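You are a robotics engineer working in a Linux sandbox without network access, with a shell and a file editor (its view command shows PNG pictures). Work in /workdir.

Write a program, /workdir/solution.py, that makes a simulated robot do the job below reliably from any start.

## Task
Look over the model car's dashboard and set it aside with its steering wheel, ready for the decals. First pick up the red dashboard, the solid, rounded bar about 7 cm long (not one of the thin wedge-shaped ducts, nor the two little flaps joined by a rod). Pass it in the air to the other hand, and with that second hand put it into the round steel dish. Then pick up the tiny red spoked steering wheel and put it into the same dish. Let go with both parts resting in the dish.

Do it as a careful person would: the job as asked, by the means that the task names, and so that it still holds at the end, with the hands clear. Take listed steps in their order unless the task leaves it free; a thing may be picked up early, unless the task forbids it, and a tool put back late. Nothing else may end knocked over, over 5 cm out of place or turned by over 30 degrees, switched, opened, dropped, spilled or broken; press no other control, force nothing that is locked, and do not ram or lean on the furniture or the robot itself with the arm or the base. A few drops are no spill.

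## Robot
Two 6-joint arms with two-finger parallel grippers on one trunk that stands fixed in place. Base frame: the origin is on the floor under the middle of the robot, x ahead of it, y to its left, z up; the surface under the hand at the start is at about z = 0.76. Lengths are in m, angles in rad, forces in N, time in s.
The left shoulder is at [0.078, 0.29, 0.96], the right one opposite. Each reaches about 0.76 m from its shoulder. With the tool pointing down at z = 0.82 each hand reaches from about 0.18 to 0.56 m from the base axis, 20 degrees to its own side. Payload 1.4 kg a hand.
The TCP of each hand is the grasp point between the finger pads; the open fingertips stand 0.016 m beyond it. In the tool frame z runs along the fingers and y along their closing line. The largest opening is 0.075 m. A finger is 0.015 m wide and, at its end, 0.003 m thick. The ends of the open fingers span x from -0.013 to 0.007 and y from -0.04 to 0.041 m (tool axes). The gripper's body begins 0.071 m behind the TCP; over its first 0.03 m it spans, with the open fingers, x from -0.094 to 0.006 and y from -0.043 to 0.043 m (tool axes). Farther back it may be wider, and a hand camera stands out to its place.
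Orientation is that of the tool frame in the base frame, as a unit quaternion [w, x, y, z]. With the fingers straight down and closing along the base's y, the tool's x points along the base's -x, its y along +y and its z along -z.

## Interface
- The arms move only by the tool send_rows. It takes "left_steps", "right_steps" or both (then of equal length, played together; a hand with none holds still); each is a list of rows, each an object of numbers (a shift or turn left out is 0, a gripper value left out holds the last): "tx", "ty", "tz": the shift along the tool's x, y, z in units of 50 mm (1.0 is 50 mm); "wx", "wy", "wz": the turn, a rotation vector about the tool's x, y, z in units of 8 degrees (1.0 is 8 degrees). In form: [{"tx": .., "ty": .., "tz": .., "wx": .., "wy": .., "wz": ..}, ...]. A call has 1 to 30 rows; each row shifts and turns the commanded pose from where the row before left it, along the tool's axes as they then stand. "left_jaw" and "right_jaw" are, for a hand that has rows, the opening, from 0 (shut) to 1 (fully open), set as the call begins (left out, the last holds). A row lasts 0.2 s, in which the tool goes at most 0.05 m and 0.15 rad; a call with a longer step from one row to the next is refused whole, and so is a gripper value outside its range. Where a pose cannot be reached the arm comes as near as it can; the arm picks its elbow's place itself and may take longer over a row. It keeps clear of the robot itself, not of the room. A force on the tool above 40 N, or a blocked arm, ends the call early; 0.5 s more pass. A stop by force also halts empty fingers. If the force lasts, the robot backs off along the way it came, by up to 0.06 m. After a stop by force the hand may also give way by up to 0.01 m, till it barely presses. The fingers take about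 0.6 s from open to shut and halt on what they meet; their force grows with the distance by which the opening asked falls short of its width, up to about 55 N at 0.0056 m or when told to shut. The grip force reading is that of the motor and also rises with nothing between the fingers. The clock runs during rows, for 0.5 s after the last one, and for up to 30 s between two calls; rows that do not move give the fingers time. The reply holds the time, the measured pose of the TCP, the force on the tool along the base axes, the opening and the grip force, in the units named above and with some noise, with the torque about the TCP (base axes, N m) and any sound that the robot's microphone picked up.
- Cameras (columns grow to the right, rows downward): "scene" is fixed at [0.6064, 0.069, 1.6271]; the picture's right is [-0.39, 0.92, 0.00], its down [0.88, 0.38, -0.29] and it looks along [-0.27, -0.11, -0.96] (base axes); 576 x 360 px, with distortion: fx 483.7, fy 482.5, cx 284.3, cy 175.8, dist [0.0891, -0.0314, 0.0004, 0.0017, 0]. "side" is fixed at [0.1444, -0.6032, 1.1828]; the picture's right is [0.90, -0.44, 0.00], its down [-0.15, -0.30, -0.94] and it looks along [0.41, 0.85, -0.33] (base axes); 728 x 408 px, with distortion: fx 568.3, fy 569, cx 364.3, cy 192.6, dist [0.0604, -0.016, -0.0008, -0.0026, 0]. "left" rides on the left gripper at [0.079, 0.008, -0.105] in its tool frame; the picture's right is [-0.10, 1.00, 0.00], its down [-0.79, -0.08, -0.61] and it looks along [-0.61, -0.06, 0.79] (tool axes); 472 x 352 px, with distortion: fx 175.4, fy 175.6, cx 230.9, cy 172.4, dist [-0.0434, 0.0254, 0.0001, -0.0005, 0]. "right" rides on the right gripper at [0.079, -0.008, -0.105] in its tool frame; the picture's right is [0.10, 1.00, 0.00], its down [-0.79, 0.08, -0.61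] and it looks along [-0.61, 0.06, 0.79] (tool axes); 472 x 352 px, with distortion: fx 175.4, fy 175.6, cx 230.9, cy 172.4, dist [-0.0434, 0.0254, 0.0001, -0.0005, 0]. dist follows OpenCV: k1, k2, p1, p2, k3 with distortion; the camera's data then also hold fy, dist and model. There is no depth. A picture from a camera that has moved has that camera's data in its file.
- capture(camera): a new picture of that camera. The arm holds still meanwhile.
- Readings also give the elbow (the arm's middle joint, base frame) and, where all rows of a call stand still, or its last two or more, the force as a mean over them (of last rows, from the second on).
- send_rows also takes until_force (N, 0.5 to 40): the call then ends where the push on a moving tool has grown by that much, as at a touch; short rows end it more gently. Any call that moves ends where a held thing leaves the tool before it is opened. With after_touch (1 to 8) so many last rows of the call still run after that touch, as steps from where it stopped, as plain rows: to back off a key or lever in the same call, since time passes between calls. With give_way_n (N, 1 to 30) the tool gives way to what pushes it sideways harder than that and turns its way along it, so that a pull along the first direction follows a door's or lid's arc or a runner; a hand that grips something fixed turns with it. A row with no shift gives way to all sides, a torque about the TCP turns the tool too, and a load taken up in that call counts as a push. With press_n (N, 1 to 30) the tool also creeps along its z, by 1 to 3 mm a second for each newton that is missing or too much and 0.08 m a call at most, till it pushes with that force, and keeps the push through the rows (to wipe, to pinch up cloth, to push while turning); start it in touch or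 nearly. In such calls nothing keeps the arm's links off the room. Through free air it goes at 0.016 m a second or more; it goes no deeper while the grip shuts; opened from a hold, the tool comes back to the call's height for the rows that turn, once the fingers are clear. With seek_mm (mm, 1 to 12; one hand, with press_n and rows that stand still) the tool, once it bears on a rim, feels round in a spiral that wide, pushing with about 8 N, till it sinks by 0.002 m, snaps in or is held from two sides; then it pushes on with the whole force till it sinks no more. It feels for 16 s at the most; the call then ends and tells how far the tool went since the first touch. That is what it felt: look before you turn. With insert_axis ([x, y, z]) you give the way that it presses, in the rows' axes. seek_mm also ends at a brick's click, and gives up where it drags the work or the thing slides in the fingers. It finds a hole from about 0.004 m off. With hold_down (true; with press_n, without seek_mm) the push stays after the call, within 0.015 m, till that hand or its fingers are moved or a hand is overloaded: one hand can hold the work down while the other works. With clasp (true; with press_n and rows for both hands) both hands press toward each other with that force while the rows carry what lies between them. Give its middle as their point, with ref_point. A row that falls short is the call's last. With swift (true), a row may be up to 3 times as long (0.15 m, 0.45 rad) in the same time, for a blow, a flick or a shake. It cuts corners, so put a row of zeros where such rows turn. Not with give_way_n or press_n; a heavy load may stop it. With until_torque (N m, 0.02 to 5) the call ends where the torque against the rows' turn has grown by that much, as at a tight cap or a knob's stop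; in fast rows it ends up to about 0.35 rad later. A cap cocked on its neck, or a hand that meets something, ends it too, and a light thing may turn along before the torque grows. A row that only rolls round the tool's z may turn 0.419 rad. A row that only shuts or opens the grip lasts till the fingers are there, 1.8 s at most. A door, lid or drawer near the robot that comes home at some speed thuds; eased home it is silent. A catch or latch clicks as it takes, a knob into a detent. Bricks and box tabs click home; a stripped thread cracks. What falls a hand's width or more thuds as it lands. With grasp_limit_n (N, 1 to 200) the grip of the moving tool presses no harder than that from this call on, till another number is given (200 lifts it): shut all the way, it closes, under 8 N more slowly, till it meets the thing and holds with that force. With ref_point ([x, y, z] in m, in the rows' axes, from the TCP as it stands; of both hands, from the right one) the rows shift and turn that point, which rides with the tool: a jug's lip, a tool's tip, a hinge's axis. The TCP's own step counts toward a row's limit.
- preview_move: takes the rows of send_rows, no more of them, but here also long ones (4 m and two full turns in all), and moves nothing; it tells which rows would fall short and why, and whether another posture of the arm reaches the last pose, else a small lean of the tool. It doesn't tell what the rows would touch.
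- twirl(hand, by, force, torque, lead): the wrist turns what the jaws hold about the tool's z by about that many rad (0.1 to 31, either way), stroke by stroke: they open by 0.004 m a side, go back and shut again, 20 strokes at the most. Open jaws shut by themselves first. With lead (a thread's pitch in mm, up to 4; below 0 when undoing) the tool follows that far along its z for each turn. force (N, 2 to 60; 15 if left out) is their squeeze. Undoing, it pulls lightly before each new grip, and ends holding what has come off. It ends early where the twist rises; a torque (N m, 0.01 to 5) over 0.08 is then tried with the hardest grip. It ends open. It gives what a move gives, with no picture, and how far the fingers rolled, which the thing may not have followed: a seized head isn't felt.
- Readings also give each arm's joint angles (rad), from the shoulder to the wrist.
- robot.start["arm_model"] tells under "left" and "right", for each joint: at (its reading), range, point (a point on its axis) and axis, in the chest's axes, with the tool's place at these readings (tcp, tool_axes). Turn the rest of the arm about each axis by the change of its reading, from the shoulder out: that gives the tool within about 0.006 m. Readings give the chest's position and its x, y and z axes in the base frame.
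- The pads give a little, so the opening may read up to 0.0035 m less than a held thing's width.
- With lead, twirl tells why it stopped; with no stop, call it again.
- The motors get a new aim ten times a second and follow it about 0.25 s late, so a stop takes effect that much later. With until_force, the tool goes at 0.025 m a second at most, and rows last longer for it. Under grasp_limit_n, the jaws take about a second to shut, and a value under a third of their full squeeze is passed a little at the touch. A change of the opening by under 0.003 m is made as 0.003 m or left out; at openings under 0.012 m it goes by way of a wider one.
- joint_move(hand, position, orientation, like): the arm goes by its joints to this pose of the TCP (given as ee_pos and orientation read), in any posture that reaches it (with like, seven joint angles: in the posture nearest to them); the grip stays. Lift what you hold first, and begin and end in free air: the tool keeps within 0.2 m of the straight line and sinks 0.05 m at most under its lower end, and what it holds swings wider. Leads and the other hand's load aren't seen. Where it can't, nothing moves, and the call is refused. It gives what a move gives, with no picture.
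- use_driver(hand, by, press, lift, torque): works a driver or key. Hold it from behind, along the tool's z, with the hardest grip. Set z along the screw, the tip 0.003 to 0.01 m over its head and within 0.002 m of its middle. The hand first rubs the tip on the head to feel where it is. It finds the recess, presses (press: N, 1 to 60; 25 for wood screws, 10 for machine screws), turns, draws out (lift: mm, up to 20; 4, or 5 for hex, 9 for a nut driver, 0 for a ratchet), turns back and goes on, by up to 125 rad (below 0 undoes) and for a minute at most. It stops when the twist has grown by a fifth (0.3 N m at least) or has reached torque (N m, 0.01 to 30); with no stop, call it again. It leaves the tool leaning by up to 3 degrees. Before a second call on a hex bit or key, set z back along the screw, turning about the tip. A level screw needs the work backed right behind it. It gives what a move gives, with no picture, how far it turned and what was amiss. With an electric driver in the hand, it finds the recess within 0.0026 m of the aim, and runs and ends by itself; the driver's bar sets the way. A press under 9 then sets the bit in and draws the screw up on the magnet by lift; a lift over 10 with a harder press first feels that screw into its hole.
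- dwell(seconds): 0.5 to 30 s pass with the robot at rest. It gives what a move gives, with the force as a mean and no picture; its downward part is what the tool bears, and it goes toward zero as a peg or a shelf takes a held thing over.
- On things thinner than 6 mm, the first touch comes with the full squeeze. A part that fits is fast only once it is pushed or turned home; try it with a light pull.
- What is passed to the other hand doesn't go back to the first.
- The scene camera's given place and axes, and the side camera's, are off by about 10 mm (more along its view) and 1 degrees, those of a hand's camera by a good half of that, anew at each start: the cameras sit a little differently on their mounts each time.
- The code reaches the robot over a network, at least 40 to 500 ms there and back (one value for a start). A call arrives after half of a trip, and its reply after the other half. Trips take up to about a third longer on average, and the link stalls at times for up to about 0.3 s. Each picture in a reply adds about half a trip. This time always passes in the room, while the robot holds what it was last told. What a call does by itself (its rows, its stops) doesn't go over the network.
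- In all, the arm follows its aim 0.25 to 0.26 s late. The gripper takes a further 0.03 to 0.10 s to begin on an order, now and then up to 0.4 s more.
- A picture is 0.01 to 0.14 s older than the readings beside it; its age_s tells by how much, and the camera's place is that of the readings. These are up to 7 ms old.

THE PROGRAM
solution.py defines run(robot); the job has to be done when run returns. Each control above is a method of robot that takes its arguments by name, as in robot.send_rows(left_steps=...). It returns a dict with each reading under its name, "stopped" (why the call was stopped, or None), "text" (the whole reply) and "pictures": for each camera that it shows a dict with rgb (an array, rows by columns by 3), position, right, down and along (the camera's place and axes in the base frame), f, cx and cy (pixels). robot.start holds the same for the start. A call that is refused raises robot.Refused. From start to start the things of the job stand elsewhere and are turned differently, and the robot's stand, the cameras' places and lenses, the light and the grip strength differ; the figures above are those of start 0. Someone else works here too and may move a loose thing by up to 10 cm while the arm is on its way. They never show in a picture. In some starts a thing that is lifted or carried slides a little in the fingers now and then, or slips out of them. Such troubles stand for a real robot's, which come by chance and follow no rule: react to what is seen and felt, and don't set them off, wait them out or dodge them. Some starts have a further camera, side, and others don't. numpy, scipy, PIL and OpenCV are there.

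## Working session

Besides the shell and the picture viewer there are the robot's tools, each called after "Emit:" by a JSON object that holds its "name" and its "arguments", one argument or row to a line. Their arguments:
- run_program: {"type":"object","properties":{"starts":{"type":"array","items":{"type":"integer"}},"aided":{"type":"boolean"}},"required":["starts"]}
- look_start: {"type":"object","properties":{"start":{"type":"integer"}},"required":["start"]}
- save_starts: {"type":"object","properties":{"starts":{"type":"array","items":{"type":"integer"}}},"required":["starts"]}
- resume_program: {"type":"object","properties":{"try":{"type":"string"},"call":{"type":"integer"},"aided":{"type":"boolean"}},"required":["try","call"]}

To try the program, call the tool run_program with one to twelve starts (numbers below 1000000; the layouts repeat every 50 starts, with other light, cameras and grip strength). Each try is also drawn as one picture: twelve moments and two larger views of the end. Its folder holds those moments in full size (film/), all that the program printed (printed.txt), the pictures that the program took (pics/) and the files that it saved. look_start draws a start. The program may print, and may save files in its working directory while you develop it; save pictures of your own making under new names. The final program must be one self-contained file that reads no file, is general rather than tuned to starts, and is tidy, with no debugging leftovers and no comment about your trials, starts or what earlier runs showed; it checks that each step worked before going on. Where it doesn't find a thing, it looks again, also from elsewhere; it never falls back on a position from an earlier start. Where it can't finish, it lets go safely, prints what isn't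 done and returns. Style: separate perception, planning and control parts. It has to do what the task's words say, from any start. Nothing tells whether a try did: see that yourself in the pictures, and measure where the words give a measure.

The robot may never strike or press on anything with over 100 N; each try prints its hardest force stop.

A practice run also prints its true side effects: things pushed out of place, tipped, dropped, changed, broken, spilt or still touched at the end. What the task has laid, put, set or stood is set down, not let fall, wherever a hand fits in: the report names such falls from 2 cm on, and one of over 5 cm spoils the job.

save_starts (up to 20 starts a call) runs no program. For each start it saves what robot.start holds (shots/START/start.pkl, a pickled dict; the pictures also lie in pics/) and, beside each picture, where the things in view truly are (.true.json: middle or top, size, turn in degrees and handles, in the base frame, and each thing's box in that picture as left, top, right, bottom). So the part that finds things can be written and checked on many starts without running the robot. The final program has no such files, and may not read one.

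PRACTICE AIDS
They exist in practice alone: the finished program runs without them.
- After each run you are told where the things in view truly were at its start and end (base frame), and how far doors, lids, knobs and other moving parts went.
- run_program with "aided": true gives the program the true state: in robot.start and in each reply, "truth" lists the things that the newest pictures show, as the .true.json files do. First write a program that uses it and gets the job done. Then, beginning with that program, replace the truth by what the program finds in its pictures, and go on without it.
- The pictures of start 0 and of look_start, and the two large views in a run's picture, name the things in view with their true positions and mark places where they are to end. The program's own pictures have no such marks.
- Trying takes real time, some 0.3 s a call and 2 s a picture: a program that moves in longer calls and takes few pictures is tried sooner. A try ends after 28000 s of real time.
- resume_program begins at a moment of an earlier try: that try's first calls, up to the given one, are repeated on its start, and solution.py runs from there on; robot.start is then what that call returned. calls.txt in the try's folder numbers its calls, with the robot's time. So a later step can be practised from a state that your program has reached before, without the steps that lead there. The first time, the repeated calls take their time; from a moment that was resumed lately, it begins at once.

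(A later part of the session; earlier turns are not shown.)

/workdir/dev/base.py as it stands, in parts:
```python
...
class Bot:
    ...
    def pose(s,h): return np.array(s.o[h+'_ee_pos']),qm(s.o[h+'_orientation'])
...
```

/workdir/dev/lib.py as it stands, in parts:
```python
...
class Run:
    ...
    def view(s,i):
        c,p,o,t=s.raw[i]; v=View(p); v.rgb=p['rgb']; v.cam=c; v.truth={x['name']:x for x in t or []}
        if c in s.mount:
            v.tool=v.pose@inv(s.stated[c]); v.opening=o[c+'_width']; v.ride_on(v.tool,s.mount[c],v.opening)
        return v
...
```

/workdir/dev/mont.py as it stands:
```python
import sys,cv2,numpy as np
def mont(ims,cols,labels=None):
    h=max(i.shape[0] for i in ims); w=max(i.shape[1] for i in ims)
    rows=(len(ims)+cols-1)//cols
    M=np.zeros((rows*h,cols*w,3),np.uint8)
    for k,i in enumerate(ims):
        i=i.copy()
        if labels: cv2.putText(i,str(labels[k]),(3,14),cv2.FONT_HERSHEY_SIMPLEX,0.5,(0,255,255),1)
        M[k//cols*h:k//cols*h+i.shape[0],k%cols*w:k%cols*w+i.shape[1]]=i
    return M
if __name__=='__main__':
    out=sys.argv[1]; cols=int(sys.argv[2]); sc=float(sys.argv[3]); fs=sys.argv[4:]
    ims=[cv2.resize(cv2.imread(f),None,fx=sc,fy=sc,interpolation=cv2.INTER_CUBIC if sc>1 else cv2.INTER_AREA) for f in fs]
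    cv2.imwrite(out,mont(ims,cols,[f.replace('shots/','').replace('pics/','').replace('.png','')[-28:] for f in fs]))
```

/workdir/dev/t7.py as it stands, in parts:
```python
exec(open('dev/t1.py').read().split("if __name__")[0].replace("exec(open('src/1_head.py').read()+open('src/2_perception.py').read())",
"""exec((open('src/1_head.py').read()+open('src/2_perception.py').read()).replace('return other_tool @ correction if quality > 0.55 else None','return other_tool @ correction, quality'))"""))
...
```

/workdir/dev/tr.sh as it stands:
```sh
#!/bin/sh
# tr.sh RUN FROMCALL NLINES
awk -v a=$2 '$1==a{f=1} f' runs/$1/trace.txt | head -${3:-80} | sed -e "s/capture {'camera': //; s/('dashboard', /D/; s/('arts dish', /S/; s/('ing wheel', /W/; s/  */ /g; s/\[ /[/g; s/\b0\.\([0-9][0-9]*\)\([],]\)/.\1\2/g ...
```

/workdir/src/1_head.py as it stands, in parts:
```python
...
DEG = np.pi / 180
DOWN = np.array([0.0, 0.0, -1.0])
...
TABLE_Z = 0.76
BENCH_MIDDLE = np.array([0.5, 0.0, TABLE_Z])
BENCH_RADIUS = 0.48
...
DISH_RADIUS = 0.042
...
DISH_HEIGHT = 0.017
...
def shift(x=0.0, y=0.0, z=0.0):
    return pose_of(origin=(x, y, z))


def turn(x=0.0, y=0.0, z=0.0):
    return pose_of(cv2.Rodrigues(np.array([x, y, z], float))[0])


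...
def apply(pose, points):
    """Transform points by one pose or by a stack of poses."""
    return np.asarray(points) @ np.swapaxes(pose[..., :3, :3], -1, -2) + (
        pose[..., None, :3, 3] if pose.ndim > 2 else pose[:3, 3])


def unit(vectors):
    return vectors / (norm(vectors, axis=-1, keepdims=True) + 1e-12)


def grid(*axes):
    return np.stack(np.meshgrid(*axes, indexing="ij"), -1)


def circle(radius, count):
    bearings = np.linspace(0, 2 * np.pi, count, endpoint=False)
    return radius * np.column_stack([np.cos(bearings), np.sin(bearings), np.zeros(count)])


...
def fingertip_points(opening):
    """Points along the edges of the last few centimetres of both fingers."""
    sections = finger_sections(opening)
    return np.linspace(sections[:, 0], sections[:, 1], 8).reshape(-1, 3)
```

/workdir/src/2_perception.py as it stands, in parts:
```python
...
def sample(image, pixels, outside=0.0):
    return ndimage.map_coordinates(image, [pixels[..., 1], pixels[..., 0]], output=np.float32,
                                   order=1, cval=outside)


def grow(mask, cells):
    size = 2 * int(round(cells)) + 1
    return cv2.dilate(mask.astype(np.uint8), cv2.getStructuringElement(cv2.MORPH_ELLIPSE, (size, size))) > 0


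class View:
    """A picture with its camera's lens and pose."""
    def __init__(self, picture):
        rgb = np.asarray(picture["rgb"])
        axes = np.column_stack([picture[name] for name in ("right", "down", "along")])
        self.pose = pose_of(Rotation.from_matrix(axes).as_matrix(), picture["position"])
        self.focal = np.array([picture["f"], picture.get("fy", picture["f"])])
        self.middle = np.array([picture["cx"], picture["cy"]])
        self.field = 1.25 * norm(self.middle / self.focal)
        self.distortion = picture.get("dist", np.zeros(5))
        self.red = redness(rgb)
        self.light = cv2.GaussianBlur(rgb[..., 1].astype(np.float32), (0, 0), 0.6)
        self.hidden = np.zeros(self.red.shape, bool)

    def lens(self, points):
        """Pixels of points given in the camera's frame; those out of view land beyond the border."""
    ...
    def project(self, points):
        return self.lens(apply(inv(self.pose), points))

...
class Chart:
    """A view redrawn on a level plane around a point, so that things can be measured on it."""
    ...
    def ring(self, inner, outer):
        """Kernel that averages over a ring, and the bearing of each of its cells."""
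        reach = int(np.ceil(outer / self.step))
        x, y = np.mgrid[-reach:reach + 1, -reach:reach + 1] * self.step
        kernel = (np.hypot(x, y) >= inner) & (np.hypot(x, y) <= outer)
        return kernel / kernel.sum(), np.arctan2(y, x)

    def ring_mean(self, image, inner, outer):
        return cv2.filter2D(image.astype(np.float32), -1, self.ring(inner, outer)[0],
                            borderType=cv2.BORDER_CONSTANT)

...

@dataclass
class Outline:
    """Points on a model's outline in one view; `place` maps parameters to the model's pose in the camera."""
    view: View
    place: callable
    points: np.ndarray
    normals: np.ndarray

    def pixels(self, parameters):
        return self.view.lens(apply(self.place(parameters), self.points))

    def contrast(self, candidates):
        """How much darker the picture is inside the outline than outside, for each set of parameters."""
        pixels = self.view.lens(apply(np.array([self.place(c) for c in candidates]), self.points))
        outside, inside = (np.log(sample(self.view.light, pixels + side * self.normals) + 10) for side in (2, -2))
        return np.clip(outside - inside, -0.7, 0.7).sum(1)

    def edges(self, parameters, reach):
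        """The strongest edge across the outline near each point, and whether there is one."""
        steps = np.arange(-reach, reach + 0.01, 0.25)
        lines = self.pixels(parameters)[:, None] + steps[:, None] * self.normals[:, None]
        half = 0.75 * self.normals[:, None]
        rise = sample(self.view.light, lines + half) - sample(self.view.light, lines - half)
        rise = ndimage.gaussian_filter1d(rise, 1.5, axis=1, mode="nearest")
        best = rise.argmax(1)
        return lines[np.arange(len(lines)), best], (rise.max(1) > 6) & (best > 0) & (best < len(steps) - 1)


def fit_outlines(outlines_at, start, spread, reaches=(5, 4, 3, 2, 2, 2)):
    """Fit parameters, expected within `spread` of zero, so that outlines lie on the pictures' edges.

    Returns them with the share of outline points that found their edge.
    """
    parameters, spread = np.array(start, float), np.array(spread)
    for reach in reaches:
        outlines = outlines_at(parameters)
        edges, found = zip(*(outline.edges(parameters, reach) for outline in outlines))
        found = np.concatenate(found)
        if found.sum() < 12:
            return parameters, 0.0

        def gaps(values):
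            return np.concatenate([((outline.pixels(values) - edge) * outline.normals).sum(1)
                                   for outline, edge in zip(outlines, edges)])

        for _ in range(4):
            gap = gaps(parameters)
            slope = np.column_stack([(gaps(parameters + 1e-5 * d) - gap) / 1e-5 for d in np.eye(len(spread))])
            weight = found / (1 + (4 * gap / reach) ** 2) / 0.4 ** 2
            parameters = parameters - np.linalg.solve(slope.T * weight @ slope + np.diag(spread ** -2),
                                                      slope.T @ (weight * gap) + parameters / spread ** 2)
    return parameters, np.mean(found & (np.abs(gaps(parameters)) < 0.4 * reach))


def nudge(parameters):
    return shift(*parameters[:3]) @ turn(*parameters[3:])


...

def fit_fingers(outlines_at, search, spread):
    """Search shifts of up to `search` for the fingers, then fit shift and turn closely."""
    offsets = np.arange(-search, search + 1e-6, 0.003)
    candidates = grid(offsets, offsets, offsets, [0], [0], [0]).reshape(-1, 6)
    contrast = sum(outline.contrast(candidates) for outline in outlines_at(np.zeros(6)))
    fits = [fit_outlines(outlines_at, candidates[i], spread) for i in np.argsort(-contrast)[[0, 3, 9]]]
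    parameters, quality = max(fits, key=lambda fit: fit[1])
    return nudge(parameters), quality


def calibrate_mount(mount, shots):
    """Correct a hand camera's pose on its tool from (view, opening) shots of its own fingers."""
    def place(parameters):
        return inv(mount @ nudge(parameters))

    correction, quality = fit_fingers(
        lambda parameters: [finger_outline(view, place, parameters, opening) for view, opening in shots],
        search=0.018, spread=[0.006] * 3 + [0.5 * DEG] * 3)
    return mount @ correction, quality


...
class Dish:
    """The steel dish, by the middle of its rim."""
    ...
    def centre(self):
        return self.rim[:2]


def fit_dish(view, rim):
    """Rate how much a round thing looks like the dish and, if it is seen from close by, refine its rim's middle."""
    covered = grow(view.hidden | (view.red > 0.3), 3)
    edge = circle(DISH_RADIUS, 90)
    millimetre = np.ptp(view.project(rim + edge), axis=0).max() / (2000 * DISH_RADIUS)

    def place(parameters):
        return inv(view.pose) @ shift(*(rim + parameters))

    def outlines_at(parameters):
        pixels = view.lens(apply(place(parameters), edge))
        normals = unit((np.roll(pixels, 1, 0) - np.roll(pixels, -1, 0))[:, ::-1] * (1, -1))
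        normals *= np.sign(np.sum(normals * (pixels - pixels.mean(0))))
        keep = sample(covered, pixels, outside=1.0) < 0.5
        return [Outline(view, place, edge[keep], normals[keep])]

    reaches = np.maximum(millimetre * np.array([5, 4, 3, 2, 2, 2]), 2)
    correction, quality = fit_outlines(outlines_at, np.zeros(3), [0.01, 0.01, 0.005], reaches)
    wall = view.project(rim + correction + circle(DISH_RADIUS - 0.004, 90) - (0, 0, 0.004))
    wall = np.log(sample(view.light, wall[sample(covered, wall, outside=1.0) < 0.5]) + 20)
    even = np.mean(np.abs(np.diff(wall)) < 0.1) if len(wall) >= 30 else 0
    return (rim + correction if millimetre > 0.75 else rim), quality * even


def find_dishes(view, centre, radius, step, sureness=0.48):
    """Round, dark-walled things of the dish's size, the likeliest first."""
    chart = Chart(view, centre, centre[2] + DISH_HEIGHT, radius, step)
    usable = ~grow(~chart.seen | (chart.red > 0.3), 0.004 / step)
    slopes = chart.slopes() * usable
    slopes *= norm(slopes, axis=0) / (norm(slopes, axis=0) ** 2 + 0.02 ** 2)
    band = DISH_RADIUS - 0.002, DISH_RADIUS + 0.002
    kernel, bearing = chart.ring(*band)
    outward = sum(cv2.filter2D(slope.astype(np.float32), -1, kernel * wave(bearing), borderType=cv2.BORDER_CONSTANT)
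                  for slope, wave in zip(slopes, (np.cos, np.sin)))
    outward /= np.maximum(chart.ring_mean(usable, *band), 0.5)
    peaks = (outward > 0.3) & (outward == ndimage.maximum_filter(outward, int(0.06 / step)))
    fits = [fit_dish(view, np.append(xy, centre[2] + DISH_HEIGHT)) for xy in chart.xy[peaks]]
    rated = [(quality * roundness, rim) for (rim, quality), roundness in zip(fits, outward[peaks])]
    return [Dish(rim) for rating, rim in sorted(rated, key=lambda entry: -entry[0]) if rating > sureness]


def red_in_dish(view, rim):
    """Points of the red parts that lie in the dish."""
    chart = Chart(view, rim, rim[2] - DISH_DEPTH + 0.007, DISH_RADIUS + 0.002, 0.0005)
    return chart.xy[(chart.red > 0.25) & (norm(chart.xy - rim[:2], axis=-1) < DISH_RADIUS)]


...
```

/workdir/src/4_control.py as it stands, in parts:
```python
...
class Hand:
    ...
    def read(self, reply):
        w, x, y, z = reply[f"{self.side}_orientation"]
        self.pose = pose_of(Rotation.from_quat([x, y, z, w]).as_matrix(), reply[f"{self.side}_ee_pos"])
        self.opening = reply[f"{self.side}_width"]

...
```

View /workdir/dev/m.png

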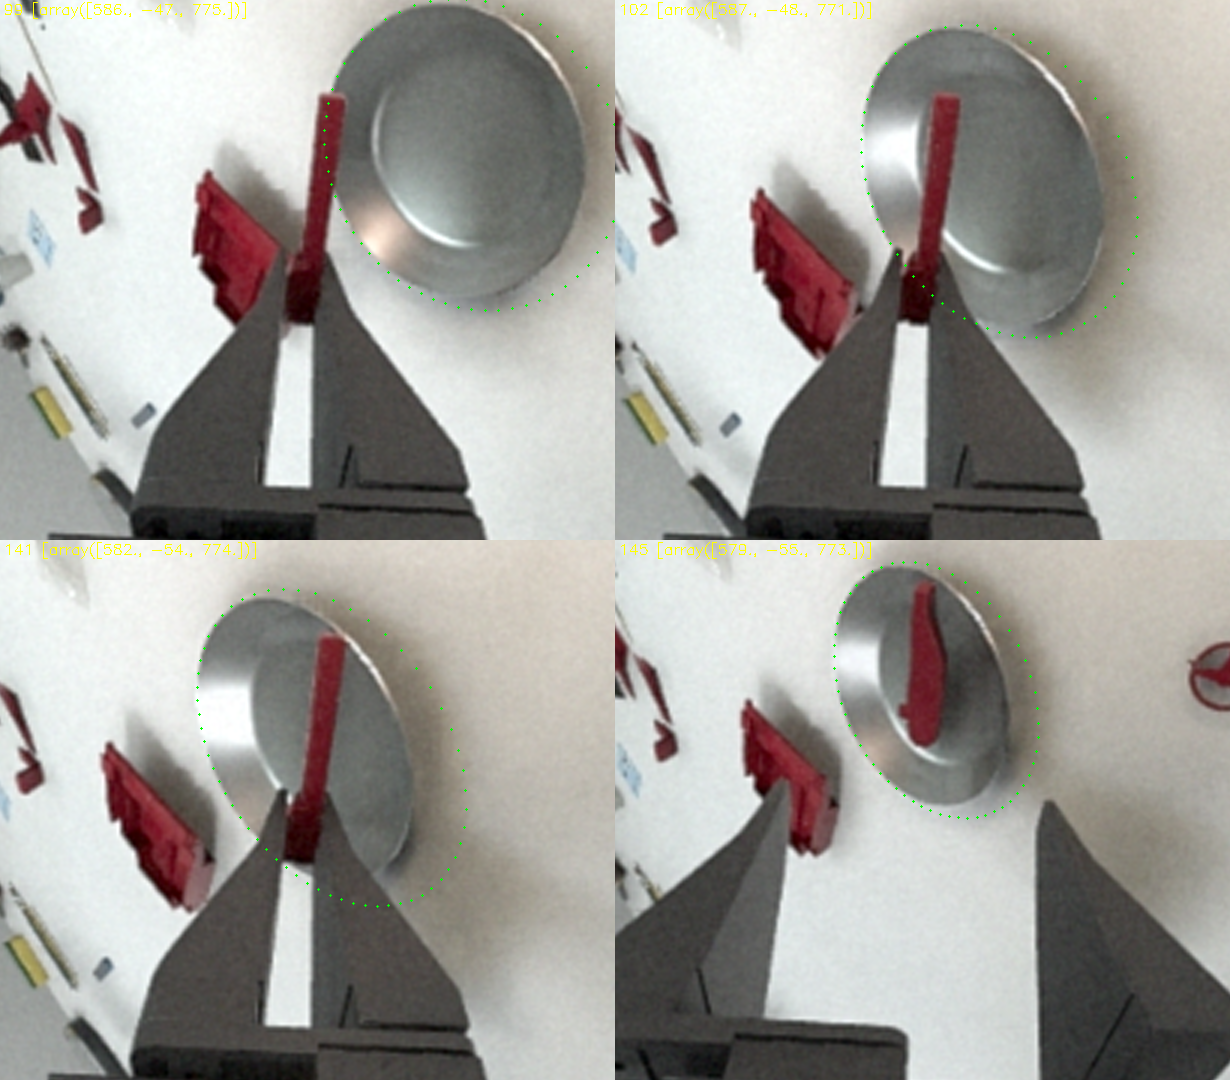

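```bash
cd /workdir && cp -r src /tmp/src_a && python - <<'EOF'
p='src/2_perception.py'; s=open(p).read()
a=s.index('@dataclass\nclass Outline:'); b=s.index('def fit_outlines(')
s=s[:a]+'''@dataclass
class Outline:
    """Points on a dark model's outline in one view; `place` maps parameters to the model's pose in the camera."""
    view: View
    place: callable
    points: np.ndarray
    normals: np.ndarray
    faintest, plainest = 0.06, 0.7

    def pixels(self, parameters):
        return self.view.lens(apply(self.place(parameters), self.points))

    def rise(self, pixels, span):
        """How much brighter the picture is outside the outline than inside."""
        return sample(self.view.tone, pixels + span * self.normals) - sample(self.view.tone, pixels - span * self.normals)

    def contrast(self, candidates):
        """How plainly the picture shows the outline, for each set of parameters."""
        pixels = self.view.lens(apply(np.array([self.place(c) for c in candidates]), self.points))
        return np.clip(self.rise(pixels, 2), -self.plainest, self.plainest).sum(1)

    def edges(self, parameters, reach):
        """The strongest edge across the outline near each point, and whether there is one."""
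        steps = np.arange(-reach, reach + 0.01, 0.25)
        lines = self.pixels(parameters) + steps[:, None, None] * self.normals
        rise = ndimage.gaussian_filter1d(self.rise(lines, 0.75), 1.5, axis=0, mode="nearest")
        best = rise.argmax(0)
        return lines[best, np.arange(len(best))], (rise.max(0) > self.faintest) & (best > 0) & (best < len(steps) - 1)


class ShinyOutline(Outline):
    """The outline of bright metal: a sharp step in brightness either way, unlike a shadow's."""
    faintest, plainest = 0.04, 0.15

    def rise(self, pixels, span):
        return np.abs(sample(self.view.detail, pixels + span * self.normals) - sample(self.view.detail, pixels - span * self.normals))


'''+s[b:]
s=s.replace('''        self.hidden = np.zeros(self.red.shape, bool)
''','''        self.tone = np.log(self.light + 20)
        self.detail = self.tone - cv2.GaussianBlur(self.tone, (0, 0), 3)
        self.hidden = np.zeros(self.red.shape, bool)
''',1)
a=s.index('def fit_dish('); b=s.index('def red_in_dish(')
s=s[:a]+'''def fit_dish(view, rim):
    """The middle of a round rim of the dish's size near a point, and the share of it that shows as an edge."""
    covered = grow(view.hidden | (view.red > 0.3), 2)
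    edge = circle(DISH_RADIUS, 90)
    sight = unit(rim - view.pose[:3, 3])
    level = unit(np.cross(sight, DOWN))

    def middle(parameters):
        return rim + np.append(parameters[:2], 0) + parameters[2] * sight

    def place(parameters):
        return inv(view.pose) @ shift(*middle(parameters)) @ turn(*(parameters[3] * level + parameters[4] * np.cross(level, DOWN)))

    def outlines_at(parameters):
        pixels = view.lens(apply(place(parameters), edge))
        normals = unit((np.roll(pixels, 1, 0) - np.roll(pixels, -1, 0))[:, ::-1] * (1, -1))
        keep = sample(covered, pixels, outside=1.0) < 0.5
        return [ShinyOutline(view, place, edge[keep], normals[keep])]

    offsets = np.arange(-0.0125, 0.013, 0.0025)
    candidates = grid(offsets, offsets, np.arange(-0.02, 0.021, 0.008), [-4 * DEG, 0, 4 * DEG], [0]).reshape(-1, 5)
    parameters, quality = search_outlines(outlines_at, candidates, [0.02, 0.02, 0.005, 2 * DEG, 2 * DEG])
    return middle(parameters), quality * min(len(outlines_at(parameters)[0].points) / 55, 1), parameters


def find_dishes(view, centre, radius, step, sureness=0.48):
    """Round, dark-walled things of the dish's size, the likeliest first."""
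    chart = Chart(view, centre, centre[2] + DISH_HEIGHT, radius, step)
    usable = ~grow(~chart.seen | (chart.red > 0.3), 0.004 / step)
    slopes = chart.slopes() * usable
    slopes *= norm(slopes, axis=0) / (norm(slopes, axis=0) ** 2 + 0.02 ** 2)
    band = DISH_RADIUS - 0.002, DISH_RADIUS + 0.002
    kernel, bearing = chart.ring(*band)
    outward = sum(cv2.filter2D(slope.astype(np.float32), -1, kernel * wave(bearing), borderType=cv2.BORDER_CONSTANT)
                  for slope, wave in zip(slopes, (np.cos, np.sin)))
    outward /= np.maximum(chart.ring_mean(usable, *band), 0.5)
    peaks = (outward > 0.3) & (outward == ndimage.maximum_filter(outward, int(0.06 / step)))
    return [(*fit_dish(view, np.append(xy, centre[2] + DISH_HEIGHT)), o) for xy, o in zip(chart.xy[peaks], outward[peaks])]


'''+s[b:]
a=s.index('def fit_fingers('); b=s.index('def calibrate_mount(')
s=s[:a]+'''def fit_fingers(outlines_at, search, spread):
    """Search shifts of up to `search` for the fingers, then fit shift and turn closely."""
    offsets = np.arange(-search, search + 1e-6, 0.003)
    parameters, quality = search_outlines(outlines_at, grid(*[offsets] * 3, [0], [0], [0]).reshape(-1, 6), spread)
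    return nudge(parameters), quality


'''+s[b:]
s=s.replace('''def nudge(parameters):''','''def search_outlines(outlines_at, candidates, spread):
    """Fit outlines from a few of the most promising sets of parameters, and give the best fit."""
    contrast = sum(outline.contrast(candidates) for outline in outlines_at(0 * candidates[0]))
    fits = [fit_outlines(outlines_at, candidates[i], spread) for i in np.argsort(-contrast)[[0, 3, 9]]]
    return max(fits, key=lambda fit: fit[1])


def nudge(parameters):''')
open(p,'w').write(s)
EOF
cat > dev/g3.py <<'EOF'
exec(open('dev/lib.py').read())
import time
R=Run('runs/'+sys.argv[1]); ims=[];lab=[]
for i in map(int,sys.argv[2:]):
    v=R.view(i); t=v.truth['steel parts dish']['centre']; t0=time.time()
    ds=sorted(find_dishes(v,np.array([*t[:2],TABLE_Z]),0.15,0.001,0.0),key=lambda d:-d[1])
    K=3; im=cv2.resize((255*(v.rgb[...,::-1]/255.)**0.8).astype(np.uint8),None,fx=K,fy=K,interpolation=cv2.INTER_CUBIC)
    for rim,q,par,o in ds:
        sight=unit(rim-v.pose[:3,3]); level=unit(np.cross(sight,DOWN))
        for p in v.project(apply(shift(*rim)@turn(*(par[3]*level+par[4]*np.cross(level,DOWN))),circle(DISH_RADIUS,60))): cv2.circle(im,tuple(((p+.5)*K).astype(int)),1,(0,255,0) if q==ds[0][1] else (255,0,0),-1)
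        print(i,(rim*1000).round(1),round(q,2),(par[:3]*1000).round(),np.degrees(par[3:]).round(1),round(o,2))
    print('  t',round(time.time()-t0,2))
    c=np.clip(v.project(np.array(t)),(100,90),np.array(v.red.shape[::-1])-(100,90)).astype(int)
    ims.append(im[(c[1]-90)*K:(c[1]+90)*K,(c[0]-100)*K:(c[0]+100)*K]); lab.append(i)
cv2.imwrite('dev/m.png',cv2.resize(mont(ims,3,lab),None,fx=.75,fy=.75,interpolation=cv2.INTER_AREA))
EOF
sed -n 296,308p runs/007_start1/trace.txt | cut -c1-70; python dev/g3.py 007_start1 99 102 141 145 248 249
```

```text
238 437.4 lay_in_dish>creep r 5 [[554.1 -58.7 797.9] ypr[-165.   26.  
239 439.1 lay_in_dish>creep r 5 [[553.9 -58.5 794.7] ypr[-165.   26.  
240 441.1 lay_in_dish>creep r 6 [[552.  -59.  790.8] ypr[-165.   26.  
241 442.8 lay_in_dish>creep r 5 [[551.1 -59.  788.8] ypr[-165.   26.  
242 444.5 lay_in_dish>creep r 5 [[551.8 -58.3 787.1] ypr[-165.   26.  
243 446.2 lay_in_dish>creep r 5 [[552.7 -57.7 786.2] ypr[-165.   26.  
244 448.0 lay_in_dish>creep r 5 [[552.9 -57.5 786.1] ypr[-165.   26.  
245 449.7 lay_in_dish>creep r 5 [[554.  -56.6 786.1] ypr[-165.   26.  
246 451.6 lay_in_dish>creep r 6 [[554.2 -56.4 786.4] ypr[-165.   26.  
247 452.7 lay_in_dish>holds r 2 [[554.2 -56.3 786.5] ypr[-165.   26.  
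248 capture {'camera': 'right'} [('dashboard', [0.594, -0.039, 0.773],
    find_dishes (Dish([0.5748 0.0476 0.7783]))
    find_dishes ()
99 [590.6 -38.6 766.5] 0.87 [ 4.  3. 13.] [ 1.  -4.2] 0.71
99 [616.   89.6 758.2] 0.0 [ 1.  6. 35.] [ 7.5 -2.1] 0.43
  t 0.25
102 [592.2 -39.9 765.7] 0.89 [ 6.  5. 15.] [ 1.2 -4.6] 0.74
102 [733.4 140.4 776.3] 0.62 [ 2. 22.  2.] [9.6 4.4] 0.33
102 [601.6  46.4 776.3] 0.0 [-7.  1.  2.] [3.9 1.3] 0.47
  t 0.36
141 [590.  -39.5 765.6] 0.8 [ 8.  5. 18.] [ 1.5 -4.9] 0.62
141 [718.9 124.9 775.3] 0.36 [3. 9. 6.] [7.4 4.4] 0.36
141 [600.5  57.5 772.4] 0.0 [ 0.  3. 12.] [4. 0.] 0.55
  t 0.34
145 [587.  -42.1 763.2] 0.92 [ 5.  5. 20.] [ 1.3 -4. ] 0.7
145 [733.4 144.5 776.6] 0.55 [ 6. 26.  1.] [9.  3.9] 0.33
145 [607.3  55.6 774.2] 0.25 [ 4. 14.  6.] [ 3.  -1.3] 0.61
  t 0.38
248 [585.5 -34.2 770.5] 0.88 [ 8.  5. 15.] [ 3.8 -2.1] 0.62
248 [ 700.3 -128.7  777.6] 0.43 [16. -2. -2.] [-1.2 -0.1] 0.41
248 [ 649.1 -101.8  776.6] 0.42 [9. 0. 1.] [-4.1 -7.4] 0.49
248 [588.1  37.3 776.4] 0.27 [  7. -19.   2.] [ 2.2 -4. ] 0.57
  t 0.48
249 [593.7 -30.5 797.4] 0.54 [ -1.  -2. -21.] [-1.3  1.2] 0.45
249 [549.8 -68.1 786. ] 0.46 [ 2.  0. -9.] [-0.9  0.5] 0.35
249 [ 499.7 -108.2  771.9] 0.32 [-2.  5.  5.] [-0.1  0. ] 0.45
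249 [ 719.2 -110.1  773.8] 0.22 [  0. -11.   3.] [1.1 2.4] 0.55
249 [610.1 104.8 757.7] 0.0 [-5. 10. 20.] [0. 0.] 0.57
  t 0.61
```

View /workdir/dev/m.png

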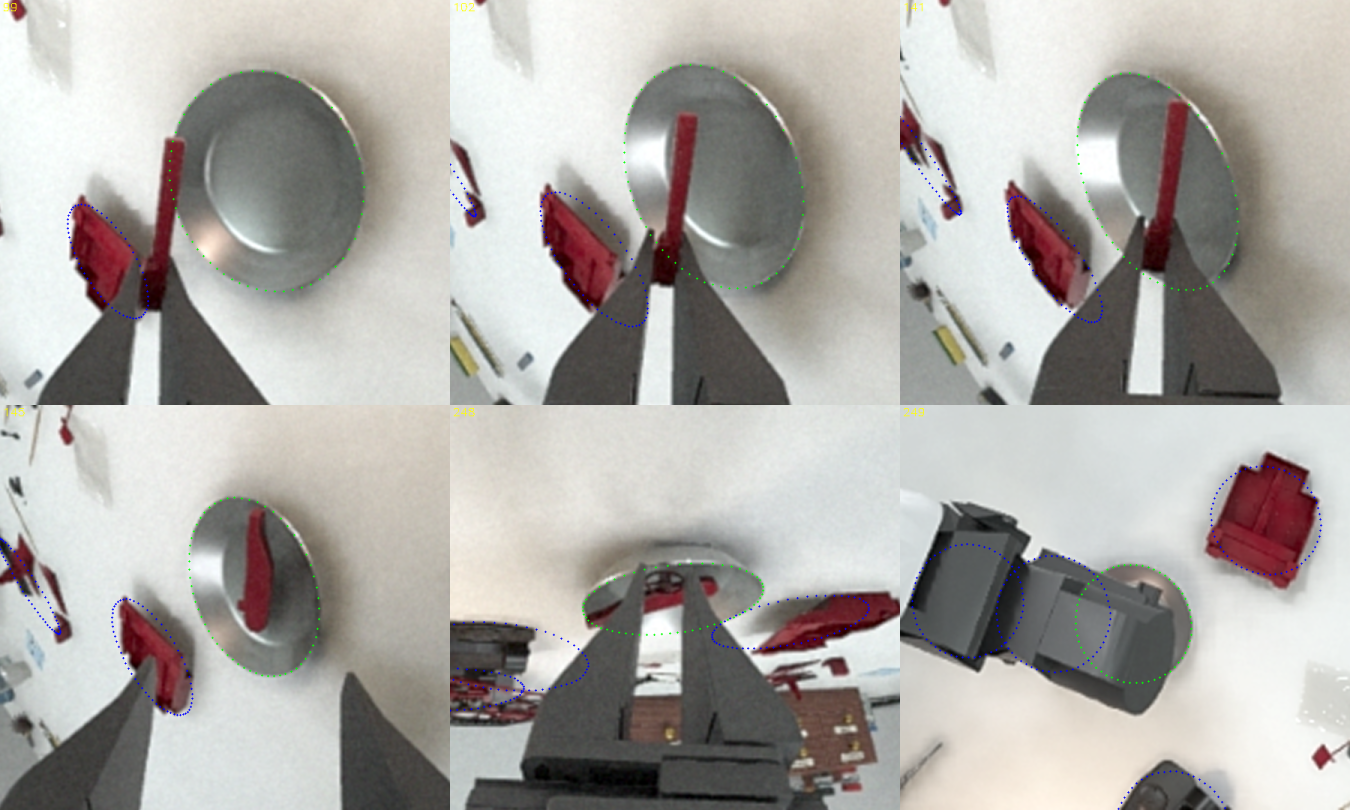

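```bash
cd /workdir && dev/tr.sh 007_start1 186 60 170| grep -v "creep" ; grep -n "pick_up>grip>set" -B3 -A4 runs/007_start4/trace.txt | tail -8 | cut -c1-210; cat > dev/v.py <<'EOF'
exec(open('dev/lib.py').read())
# v.py x0 y0 x1 y1 K cols run:i,i run:i
x0,y0,x1,y1,K,cols=map(int,sys.argv[1:7]); ims=[];lab=[]
for a in sys.argv[7:]:
    r,I=a.split(':'); R=Run('runs/'+r)
    for i in map(int,I.split(',')):
        v=R.view(i); im=cv2.resize((255*(v.rgb[...,::-1]/255.)**0.8).astype(np.uint8),None,fx=K,fy=K,interpolation=cv2.INTER_CUBIC)
        if v.cam in R.mount and K>2:
            for p in v.project(apply(v.tool,fingertip_points(v.opening))): cv2.circle(im,tuple(((p+.5)*K).astype(int)),1,(0,255,0),-1)
        ims.append(im[y0*K:y1*K,x0*K:x1*K]); lab.append(f'{r}:{i}')
cv2.imwrite('dev/m.png',mont(ims,cols,lab))
EOF
```

```text
186 'right'} [D[.592 -.04 .772] -62.0 159) S[.589 -.03 .768] 102.0 0) W[.541 -.109 .762] -153.0 0)]
 find_wheels (Part([534.5 -110.5] 177 L16 mis326.4 True) Part([653.5 -100.5] 177 L16 mis326.4 True))
201 'right'} [D[.592 -.04 .772] -62.0 159) S[.589 -.03 .768] 102.0 0) W[.541 -.109 .762] -153.0 0)]
 find_wheels (Part([539.5 -112. ] -3 L16 mis326.4 True) Part([670.5 -100. ] -3 L16 mis326.4 True))
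202 376.9 pick_up>rise r 7 [[527.6 -111.4 781.5] ypr[170. 19. -179.]] F [.4 .6 -1.5] w 39.2 g 0.0 
203 378.8 pick_up>rise r 6 [[530.7 -109.7 792. ] ypr[170. 20. -180.]] F [5.0 2.9 -2.1] w 39.2 g 0.1 
204 380.9 pick_up>travel r 7 [[537.7 -109.3 799.6] ypr[170. 21. 179.]] F [-5.0 -1.8 .8] w 39.2 g 0.0 
205 382.8 pick_up>travel r 6 [[537.3 -110.7 795.4] ypr[170. 20. -180.]] F [-5.5 -1.3 .9] w 39.2 g 0.1 
206 383.7 pick_up>set_opening r 1 [[537.3 -110.7 795.4] ypr[170. 20. -180.]] F [-5.1 -1.6 1.3] w 39.2 g 0.1 
207 'right'} [D[.592 -.04 .772] -62.0 159) S[.589 -.03 .768] 102.0 0) W[.541 -.109 .762] -153.0 0)]
 find_wheels (Part([540. -113.5] -3 L16 mis326.4 True))
221 'right'} [D[.592 -.04 .772] -62.0 159) S[.589 -.03 .768] 102.0 0) W[.541 -.109 .762] -153.0 0)]
 find_wheels (Part([541. -113.] -3 L16 mis326.4 True))
222 410.7 pick_up>grip>set_opening r 1 [[535.7 -112.6 773.6] ypr[170. 20. -180.]] F [-.3 -1.5 .7] w 15.7 g 7.2 
223 411.9 pick_up>grip>holds r 2 [[535.7 -112.6 773.6] ypr[170. 20. -180.]] F [-1.0 .3 .6] w 15.7 g 6.9 
224 414.4 pick_up>rise r 9 [[535.2 -113.9 808.5] ypr[170. 20. -180.]] F [3.4 1.8 -1.1] w 15.7 g 7.1 
225 415.4 pick_up>holds r 2 [[535.2 -113.9 808.6] ypr[170. 20. -180.]] F [3.5 2.5 -1.4] w 15.7 g 7.0 
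 plan_release ([[561.7 -69. 773. ] ypr[-165. 25. 169.]] -1.0525)
226 417.7 lay_in_dish>travel>rise r 6 [[534.7 -114.1 814.4] ypr[170. 20. -180.]] F [-.5 -.1 -2.4] w 15.7 g 6.6 
227 421.6 lay_in_dish>travel r 16 [[562.6 -68.4 809.7] ypr[-164. 25. 169.]] F [-1.7 .1 1.0] w 15.7 g 6.9 
228 422.7 lay_in_dish>holds r 2 [[562.7 -68.4 809.7] ypr[-164. 25. 169.]] F [-2.2 -.6 -.6] w 15.7 g 6.4 
229 'right'} [D[.592 -.04 .772] -62.0 159) S[.589 -.03 .768] 102.0 0) W[.57 -.058 .8] -133.0 11)]
 find_dishes (Dish([0.5691 -0.0475 .7796]))
230 425.3 lay_in_dish>travel r 8 [[550.6 -63.6 794. ] ypr[-164. 24. 169.]] F [3.7 1.3 -.3] w 15.7 g 6.7 
231 427.2 lay_in_dish>travel r 6 [[549.8 -61.1 793.7] ypr[-164. 24. 169.]] F [2.8 1.0 -1.4] w 15.7 g 6.8 
232 429.1 lay_in_dish>travel r 6 [[550.5 -60.5 797.5] ypr[-165. 25. 169.]] F [2.4 1.3 -1.5] w 15.7 g 6.5 
233 430.2 lay_in_dish>holds r 2 [[550.6 -60.5 797.6] ypr[-165. 25. 169.]] F [3.5 1.6 -2.3] w 15.7 g 7.4 
234 'right'} [D[.592 -.04 .772] -62.0 159) S[.589 -.03 .768] 102.0 0) W[.559 -.053 .787] -134.0 11)]
 find_dishes (Dish([0.5682 -0.0448 0.778 ]))
147-114 238.8 pick_up>creep r 6 [[ 338.7 -172.7  776.6] ypr[ 180.   -0. -180.]] F [-0.8, -0.5, -0.3] w 38.9 g 0.2  
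148-115 capture {'camera': 'right'} [('dashboard', [0.526, -0.077, 0.773], 103.0, 81), ('arts dish', [0.522, -0.079, 0.768], -5.0, 0), ('ing wheel', [0.344, -0.167, 0.762], -22.0, 0)]
149-    find_wheels (Part([ 341. -173.] 94 L16 mis326.4 True))
150:116 242.2 pick_up>grip>set_opening r 1 [[ 337.5 -174.   776.7] ypr[ 180.   -1. -180.]] F [0.5, 0.9, 0.4] w 15.7 g 9.5  
151-117 243.5 pick_up>grip>holds r 2 [[ 337.5 -174.   776.7] ypr[ 180.   -1. -180.]] F [0.7, 1.1, 0.1] w 15.7 g 10.6  
152-118 246.3 pick_up>rise r 9 [[ 336.4 -174.4  815.3] ypr[ 180.   -1. -179.]] F [-0.2, -0.1, -1.9] w 15.7 g 10.0  
153-119 247.5 pick_up>holds r 2 [[ 336.5 -174.4  815.4] ypr[ 180.   -1. -179.]] F [-0.5, -0.9, -2.4] w 15.7 g 10.4  
154-    plan_release ([[498.9 -95.8 771.3] ypr[179.  10. 175.]], -1.5888)
```

```bash
cd /workdir && python dev/v.py 180 110 290 200 4 3 007_start1:159,172,201,221,229 007_start4:115
```

```text
(no output)
```

View /workdir/dev/m.png

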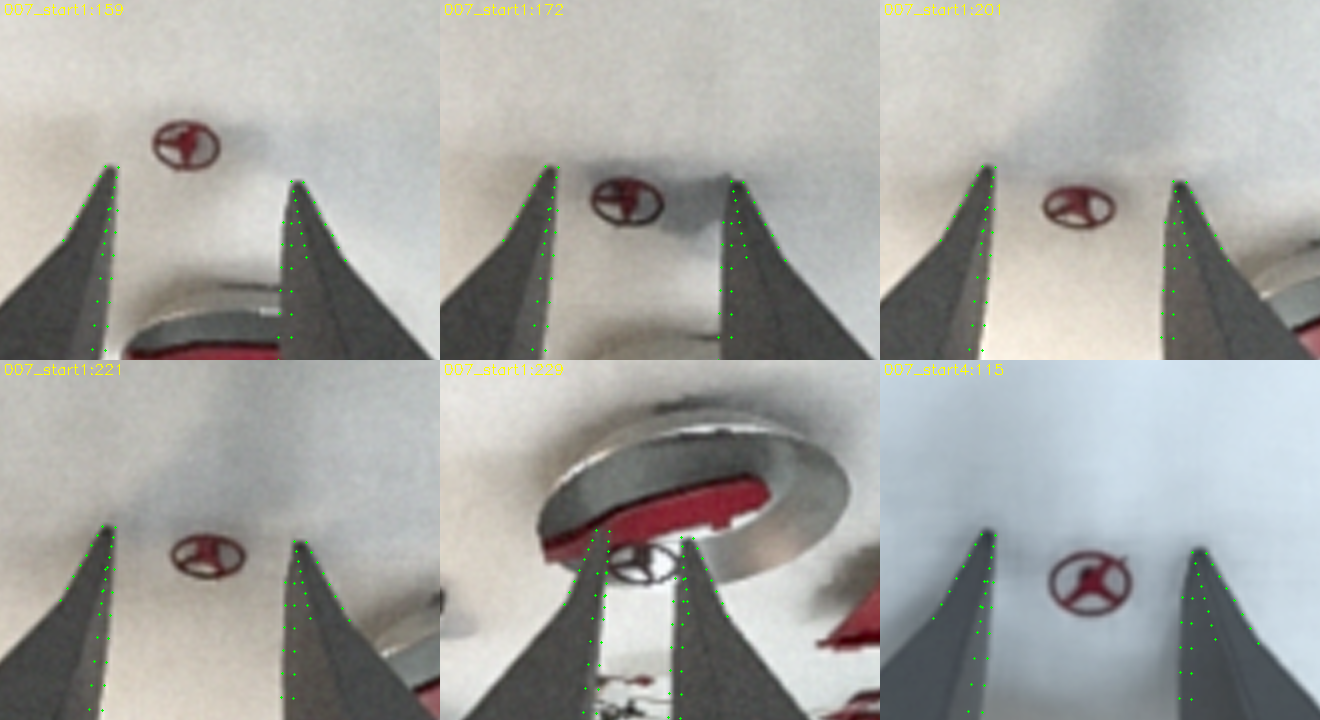

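```bash
cd /workdir && sed -i 's/np.arange(-0.02, 0.021, 0.008)/np.arange(-0.024, 0.025, 0.008)/' src/2_perception.py && cat > dev/g4.py <<'EOF'
exec(open('dev/lib.py').read())
import json
def ev(name,v,t):
    ds=find_dishes(v,BENCH_MIDDLE,BENCH_RADIUS,0.001,0.0)
    tr=[(q,o,(rim-(*t[:2],0.777))*1000) for rim,q,p,o in ds if norm(rim[:2]-t[:2])<0.045]
    fa=[(q*o,q,o,rim) for rim,q,p,o in ds if norm(rim[:2]-t[:2])>=0.045]
    f=max(fa,key=lambda x:x[0],default=(0,0,0,np.zeros(3)))
    print(name,' '.join(f'T {q*o:.2f}={q:.2f}*{o:.2f} {e.round()}' for q,o,e in tr) or 'T -',f'| F {f[0]:.2f}={f[1]:.2f}*{f[2]:.2f} {f[3].round(2)} n{len(fa)}')
import time; t0=time.time()
for s in range(20):
    d=pickle.load(open(f'shots/{s}/start.pkl','rb'))
    T=None
    for f in glob.glob(f'shots/{s}/pics/*.true.json'):
        j=json.load(open(f)); j=j if isinstance(j,list) else j.get('things',j)
        for x in j:
            if x['name']=='steel parts dish': T=np.array(x['centre'])
    ev(f'{s} scene',View(d['pictures']['scene']),T)
print(time.time()-t0)
EOF
python dev/g4.py
```

```text
0 scene T 0.94=1.00*0.94 [-3. 15.  9.] | F 0.37=0.52*0.71 [ 0.71 -0.09  0.77] n16
1 scene T 0.75=1.00*0.75 [ 1. -3. 29.] | F 0.19=0.48*0.40 [0.27 0.34 0.78] n18
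2 scene T 0.79=1.00*0.79 [-8. 21. 32.] | F 0.52=0.67*0.77 [ 0.97 -0.45  0.78] n21
3 scene T 0.63=0.93*0.67 [  2. -14.  32.] | F 0.25=0.58*0.44 [0.97 0.11 0.78] n29
4 scene T 0.68=0.73*0.93 [-12.  -7.   5.] | F 0.41=0.72*0.56 [ 0.85 -0.41  0.79] n30
5 scene T 0.76=1.00*0.76 [-7. -8. 39.] | F 0.32=0.55*0.59 [ 0.7  -0.17  0.77] n18
6 scene T 0.53=0.70*0.76 [  6. -10.  12.] | F 0.35=0.66*0.54 [ 0.89 -0.37  0.79] n30
7 scene T 0.74=0.93*0.79 [ -4. -14.  27.] | F 0.26=0.46*0.56 [ 0.71 -0.07  0.78] n25
8 scene T 0.86=0.94*0.91 [-11.   7.  12.] | F 0.29=0.64*0.45 [0.23 0.31 0.77] n35
9 scene T 0.68=0.74*0.91 [-25.  -8.   1.] | F 0.23=0.41*0.57 [0.04 0.32 0.78] n25
10 scene T 0.89=1.00*0.89 [13.  7. 22.] | F 0.22=0.44*0.49 [ 0.76 -0.11  0.77] n17
11 scene T 0.87=1.00*0.87 [-13. -11.  25.] | F 0.35=0.47*0.74 [ 0.65 -0.07  0.77] n21
12 scene T 0.55=0.71*0.77 [ 36. -22.  -5.] | F 0.30=0.59*0.51 [0.04 0.34 0.77] n20
13 scene T 0.73=0.78*0.94 [-10.   9.   4.] | F 0.49=0.67*0.73 [ 0.95 -0.39  0.79] n27
14 scene T 0.94=1.00*0.94 [-22.  11.  13.] | F 0.25=0.55*0.46 [ 0.68 -0.15  0.78] n20
15 scene T 0.94=1.00*0.94 [-20.  -7.  11.] | F 0.38=0.58*0.66 [ 0.78 -0.16  0.78] n21
16 scene T 0.63=0.81*0.78 [  5. -32.   3.] | F 0.82=0.91*0.90 [ 0.88 -0.44  0.78] n28
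17 scene T 0.56=0.67*0.84 [  5. -12.   5.] | F 0.50=0.65*0.77 [ 0.93 -0.38  0.78] n26
18 scene T 0.88=1.00*0.88 [-8. -1. 16.] | F 0.36=0.52*0.68 [ 0.02 -0.35  0.78] n13
19 scene T 0.68=0.78*0.88 [17. -0.  5.] | F 0.29=0.63*0.46 [ 0.28 -0.21  0.77] n24
71.34092020988464
```

```bash
cd /workdir && python - <<'EOF'
p='src/2_perception.py'; s=open(p).read()
a=s.index('def fit_dish('); b=s.index('def red_in_dish(')
s=s[:a]+'''def fit_dish(view, rim):
    """Fit the dish's rim near a point, allowing for a tilt of the camera; also give the share of it that shows."""
    covered = grow(view.hidden | (view.red > 0.3), 2)
    edge = circle(DISH_RADIUS, 90)
    sight = unit(rim - view.pose[:3, 3])
    level = unit(np.cross(sight, DOWN))

    def middle(parameters):
        return rim + np.append(parameters[:2], 0) + parameters[2] * sight

    def place(parameters):
        tilt = parameters[3] * level + parameters[4] * np.cross(level, DOWN)
        return inv(view.pose) @ shift(*middle(parameters)) @ turn(*tilt)

    def outlines_at(parameters):
        pixels = view.lens(apply(place(parameters), edge))
        normals = unit((np.roll(pixels, 1, 0) - np.roll(pixels, -1, 0))[:, ::-1] * (1, -1))
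        keep = sample(covered, pixels, outside=1.0) < 0.5
        return [ShinyOutline(view, place, edge[keep], normals[keep])]

    offsets = np.arange(-0.0125, 0.013, 0.0025)
    candidates = grid(offsets, offsets, np.arange(-0.024, 0.025, 0.008), [-4 * DEG, 0, 4 * DEG], [0])
    parameters, quality = search_outlines(outlines_at, candidates.reshape(-1, 5), [0.02, 0.02, 0.005, 2 * DEG, 2 * DEG])
    return Dish(middle(parameters)), quality * min(len(outlines_at(parameters)[0].points) / 55, 1)


def wall_evenness(view, rim):
    """The share of the wall inside a rim that is as smooth as the dish's."""
    wall = view.project(rim + circle(DISH_RADIUS - 0.006, 90) - (0, 0, 0.005))
    tone = sample(view.tone, wall[sample(grow(view.hidden | (view.red > 0.3), 3), wall, outside=1.0) < 0.5])
    return np.mean(np.abs(np.diff(tone)) < 0.1) if len(tone) >= 30 else 0


def find_dishes(view, centre, radius, step, sureness=0.48):
    """Round, dark-walled things of the dish's size, the likeliest first."""
    chart = Chart(view, centre, centre[2] + DISH_HEIGHT, radius, step)
    usable = ~grow(~chart.seen | (chart.red > 0.3), 0.004 / step)
    slopes = chart.slopes() * usable
    slopes *= norm(slopes, axis=0) / (norm(slopes, axis=0) ** 2 + 0.02 ** 2)
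    band = DISH_RADIUS - 0.002, DISH_RADIUS + 0.002
    kernel, bearing = chart.ring(*band)
    outward = sum(cv2.filter2D(slope.astype(np.float32), -1, kernel * wave(bearing), borderType=cv2.BORDER_CONSTANT)
                  for slope, wave in zip(slopes, (np.cos, np.sin)))
    outward /= np.maximum(chart.ring_mean(usable, *band), 0.5)
    peaks = (outward > 0.5) & (outward == ndimage.maximum_filter(outward, int(0.06 / step)))
    out=[]
    for xy, o in zip(chart.xy[peaks], outward[peaks]):
        rim=np.append(xy, centre[2] + DISH_HEIGHT); d,q=fit_dish(view,rim)
        out.append((d.rim,q,wall_evenness(view,d.rim),o))
    return out


'''+s[b:]
open(p,'w').write(s)
s=open('dev/g4.py').read()
s=s.replace("tr=[(q,o,","tr=[(q,p,o,").replace("fa=[(q*o,q,o,rim)","fa=[(q*o*p,q,o,rim)").replace("f'T {q*o:.2f}={q:.2f}*{o:.2f} {e.round()}' for q,o,e in tr","f'T {q*o*p:.2f}={q:.2f}*{o:.2f}*{p:.2f} {e.round()}' for q,p,o,e in tr")
open('dev/g4.py','w').write(s)
EOF
python dev/g4.py
```

```text
0 scene T 0.94=1.00*0.94*1.00 [-3. 15.  9.] | F 0.27=0.52*0.71 [ 0.71 -0.09  0.77] n1
1 scene T 0.75=1.00*0.75*1.00 [ 1. -3. 29.] | F 0.07=0.22*0.50 [ 0.72 -0.11  0.78] n2
2 scene T 0.79=1.00*0.79*1.00 [-8. 21. 32.] | F 0.52=0.67*0.77 [ 0.97 -0.45  0.78] n6
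3 scene T 0.57=0.93*0.67*0.91 [  2. -14.  32.] | F 0.22=0.38*0.59 [ 0.07 -0.33  0.78] n3
4 scene T 0.62=0.73*0.93*0.91 [-12.  -7.   5.] | F 0.41=0.72*0.56 [ 0.85 -0.41  0.79] n4
5 scene T 0.76=1.00*0.76*1.00 [-7. -8. 39.] | F 0.25=0.55*0.59 [ 0.7  -0.17  0.77] n4
6 scene T 0.47=0.70*0.76*0.89 [  6. -10.  12.] | F 0.35=0.66*0.54 [ 0.89 -0.37  0.79] n5
7 scene T 0.74=0.93*0.79*1.00 [ -4. -14.  27.] | F 0.20=0.34*0.57 [0.12 0.34 0.78] n4
8 scene T 0.84=0.94*0.91*0.98 [-11.   7.  12.] | F 0.20=0.42*0.50 [ 0.24 -0.23  0.77] n4
9 scene T 0.67=0.74*0.91*0.99 [-25.  -8.   1.] | F 0.23=0.41*0.57 [0.04 0.32 0.78] n2
10 scene T 0.89=1.00*0.89*1.00 [13.  7. 22.] | F 0.16=0.37*0.52 [ 0.73 -0.1   0.78] n3
11 scene T 0.87=1.00*0.87*1.00 [-13. -11.  25.] | F 0.29=0.47*0.74 [ 0.65 -0.07  0.77] n3
12 scene T 0.52=0.71*0.77*0.96 [ 36. -22.  -5.] | F 0.27=0.59*0.51 [0.04 0.34 0.77] n2
13 scene T 0.67=0.78*0.94*0.92 [-10.   9.   4.] | F 0.49=0.67*0.73 [ 0.95 -0.39  0.79] n2
14 scene T 0.94=1.00*0.94*1.00 [-22.  11.  13.] | F 0.09=0.18*0.51 [ 0.09 -0.34  0.78] n3
15 scene T 0.94=1.00*0.94*1.00 [-20.  -7.  11.] | F 0.31=0.58*0.66 [ 0.78 -0.16  0.78] n4
16 scene T 0.56=0.81*0.78*0.88 [  5. -32.   3.] | F 0.82=0.91*0.90 [ 0.88 -0.44  0.78] n7
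17 scene T 0.52=0.67*0.84*0.92 [  5. -12.   5.] | F 0.49=0.65*0.77 [ 0.93 -0.38  0.78] n6
18 scene T 0.88=1.00*0.88*1.00 [-8. -1. 16.] | F 0.31=0.52*0.68 [ 0.02 -0.35  0.78] n4
19 scene T 0.62=0.78*0.88*0.91 [17. -0.  5.] | F 0.23=0.51*0.51 [ 0.04 -0.37  0.77] n4
17.20735764503479
```

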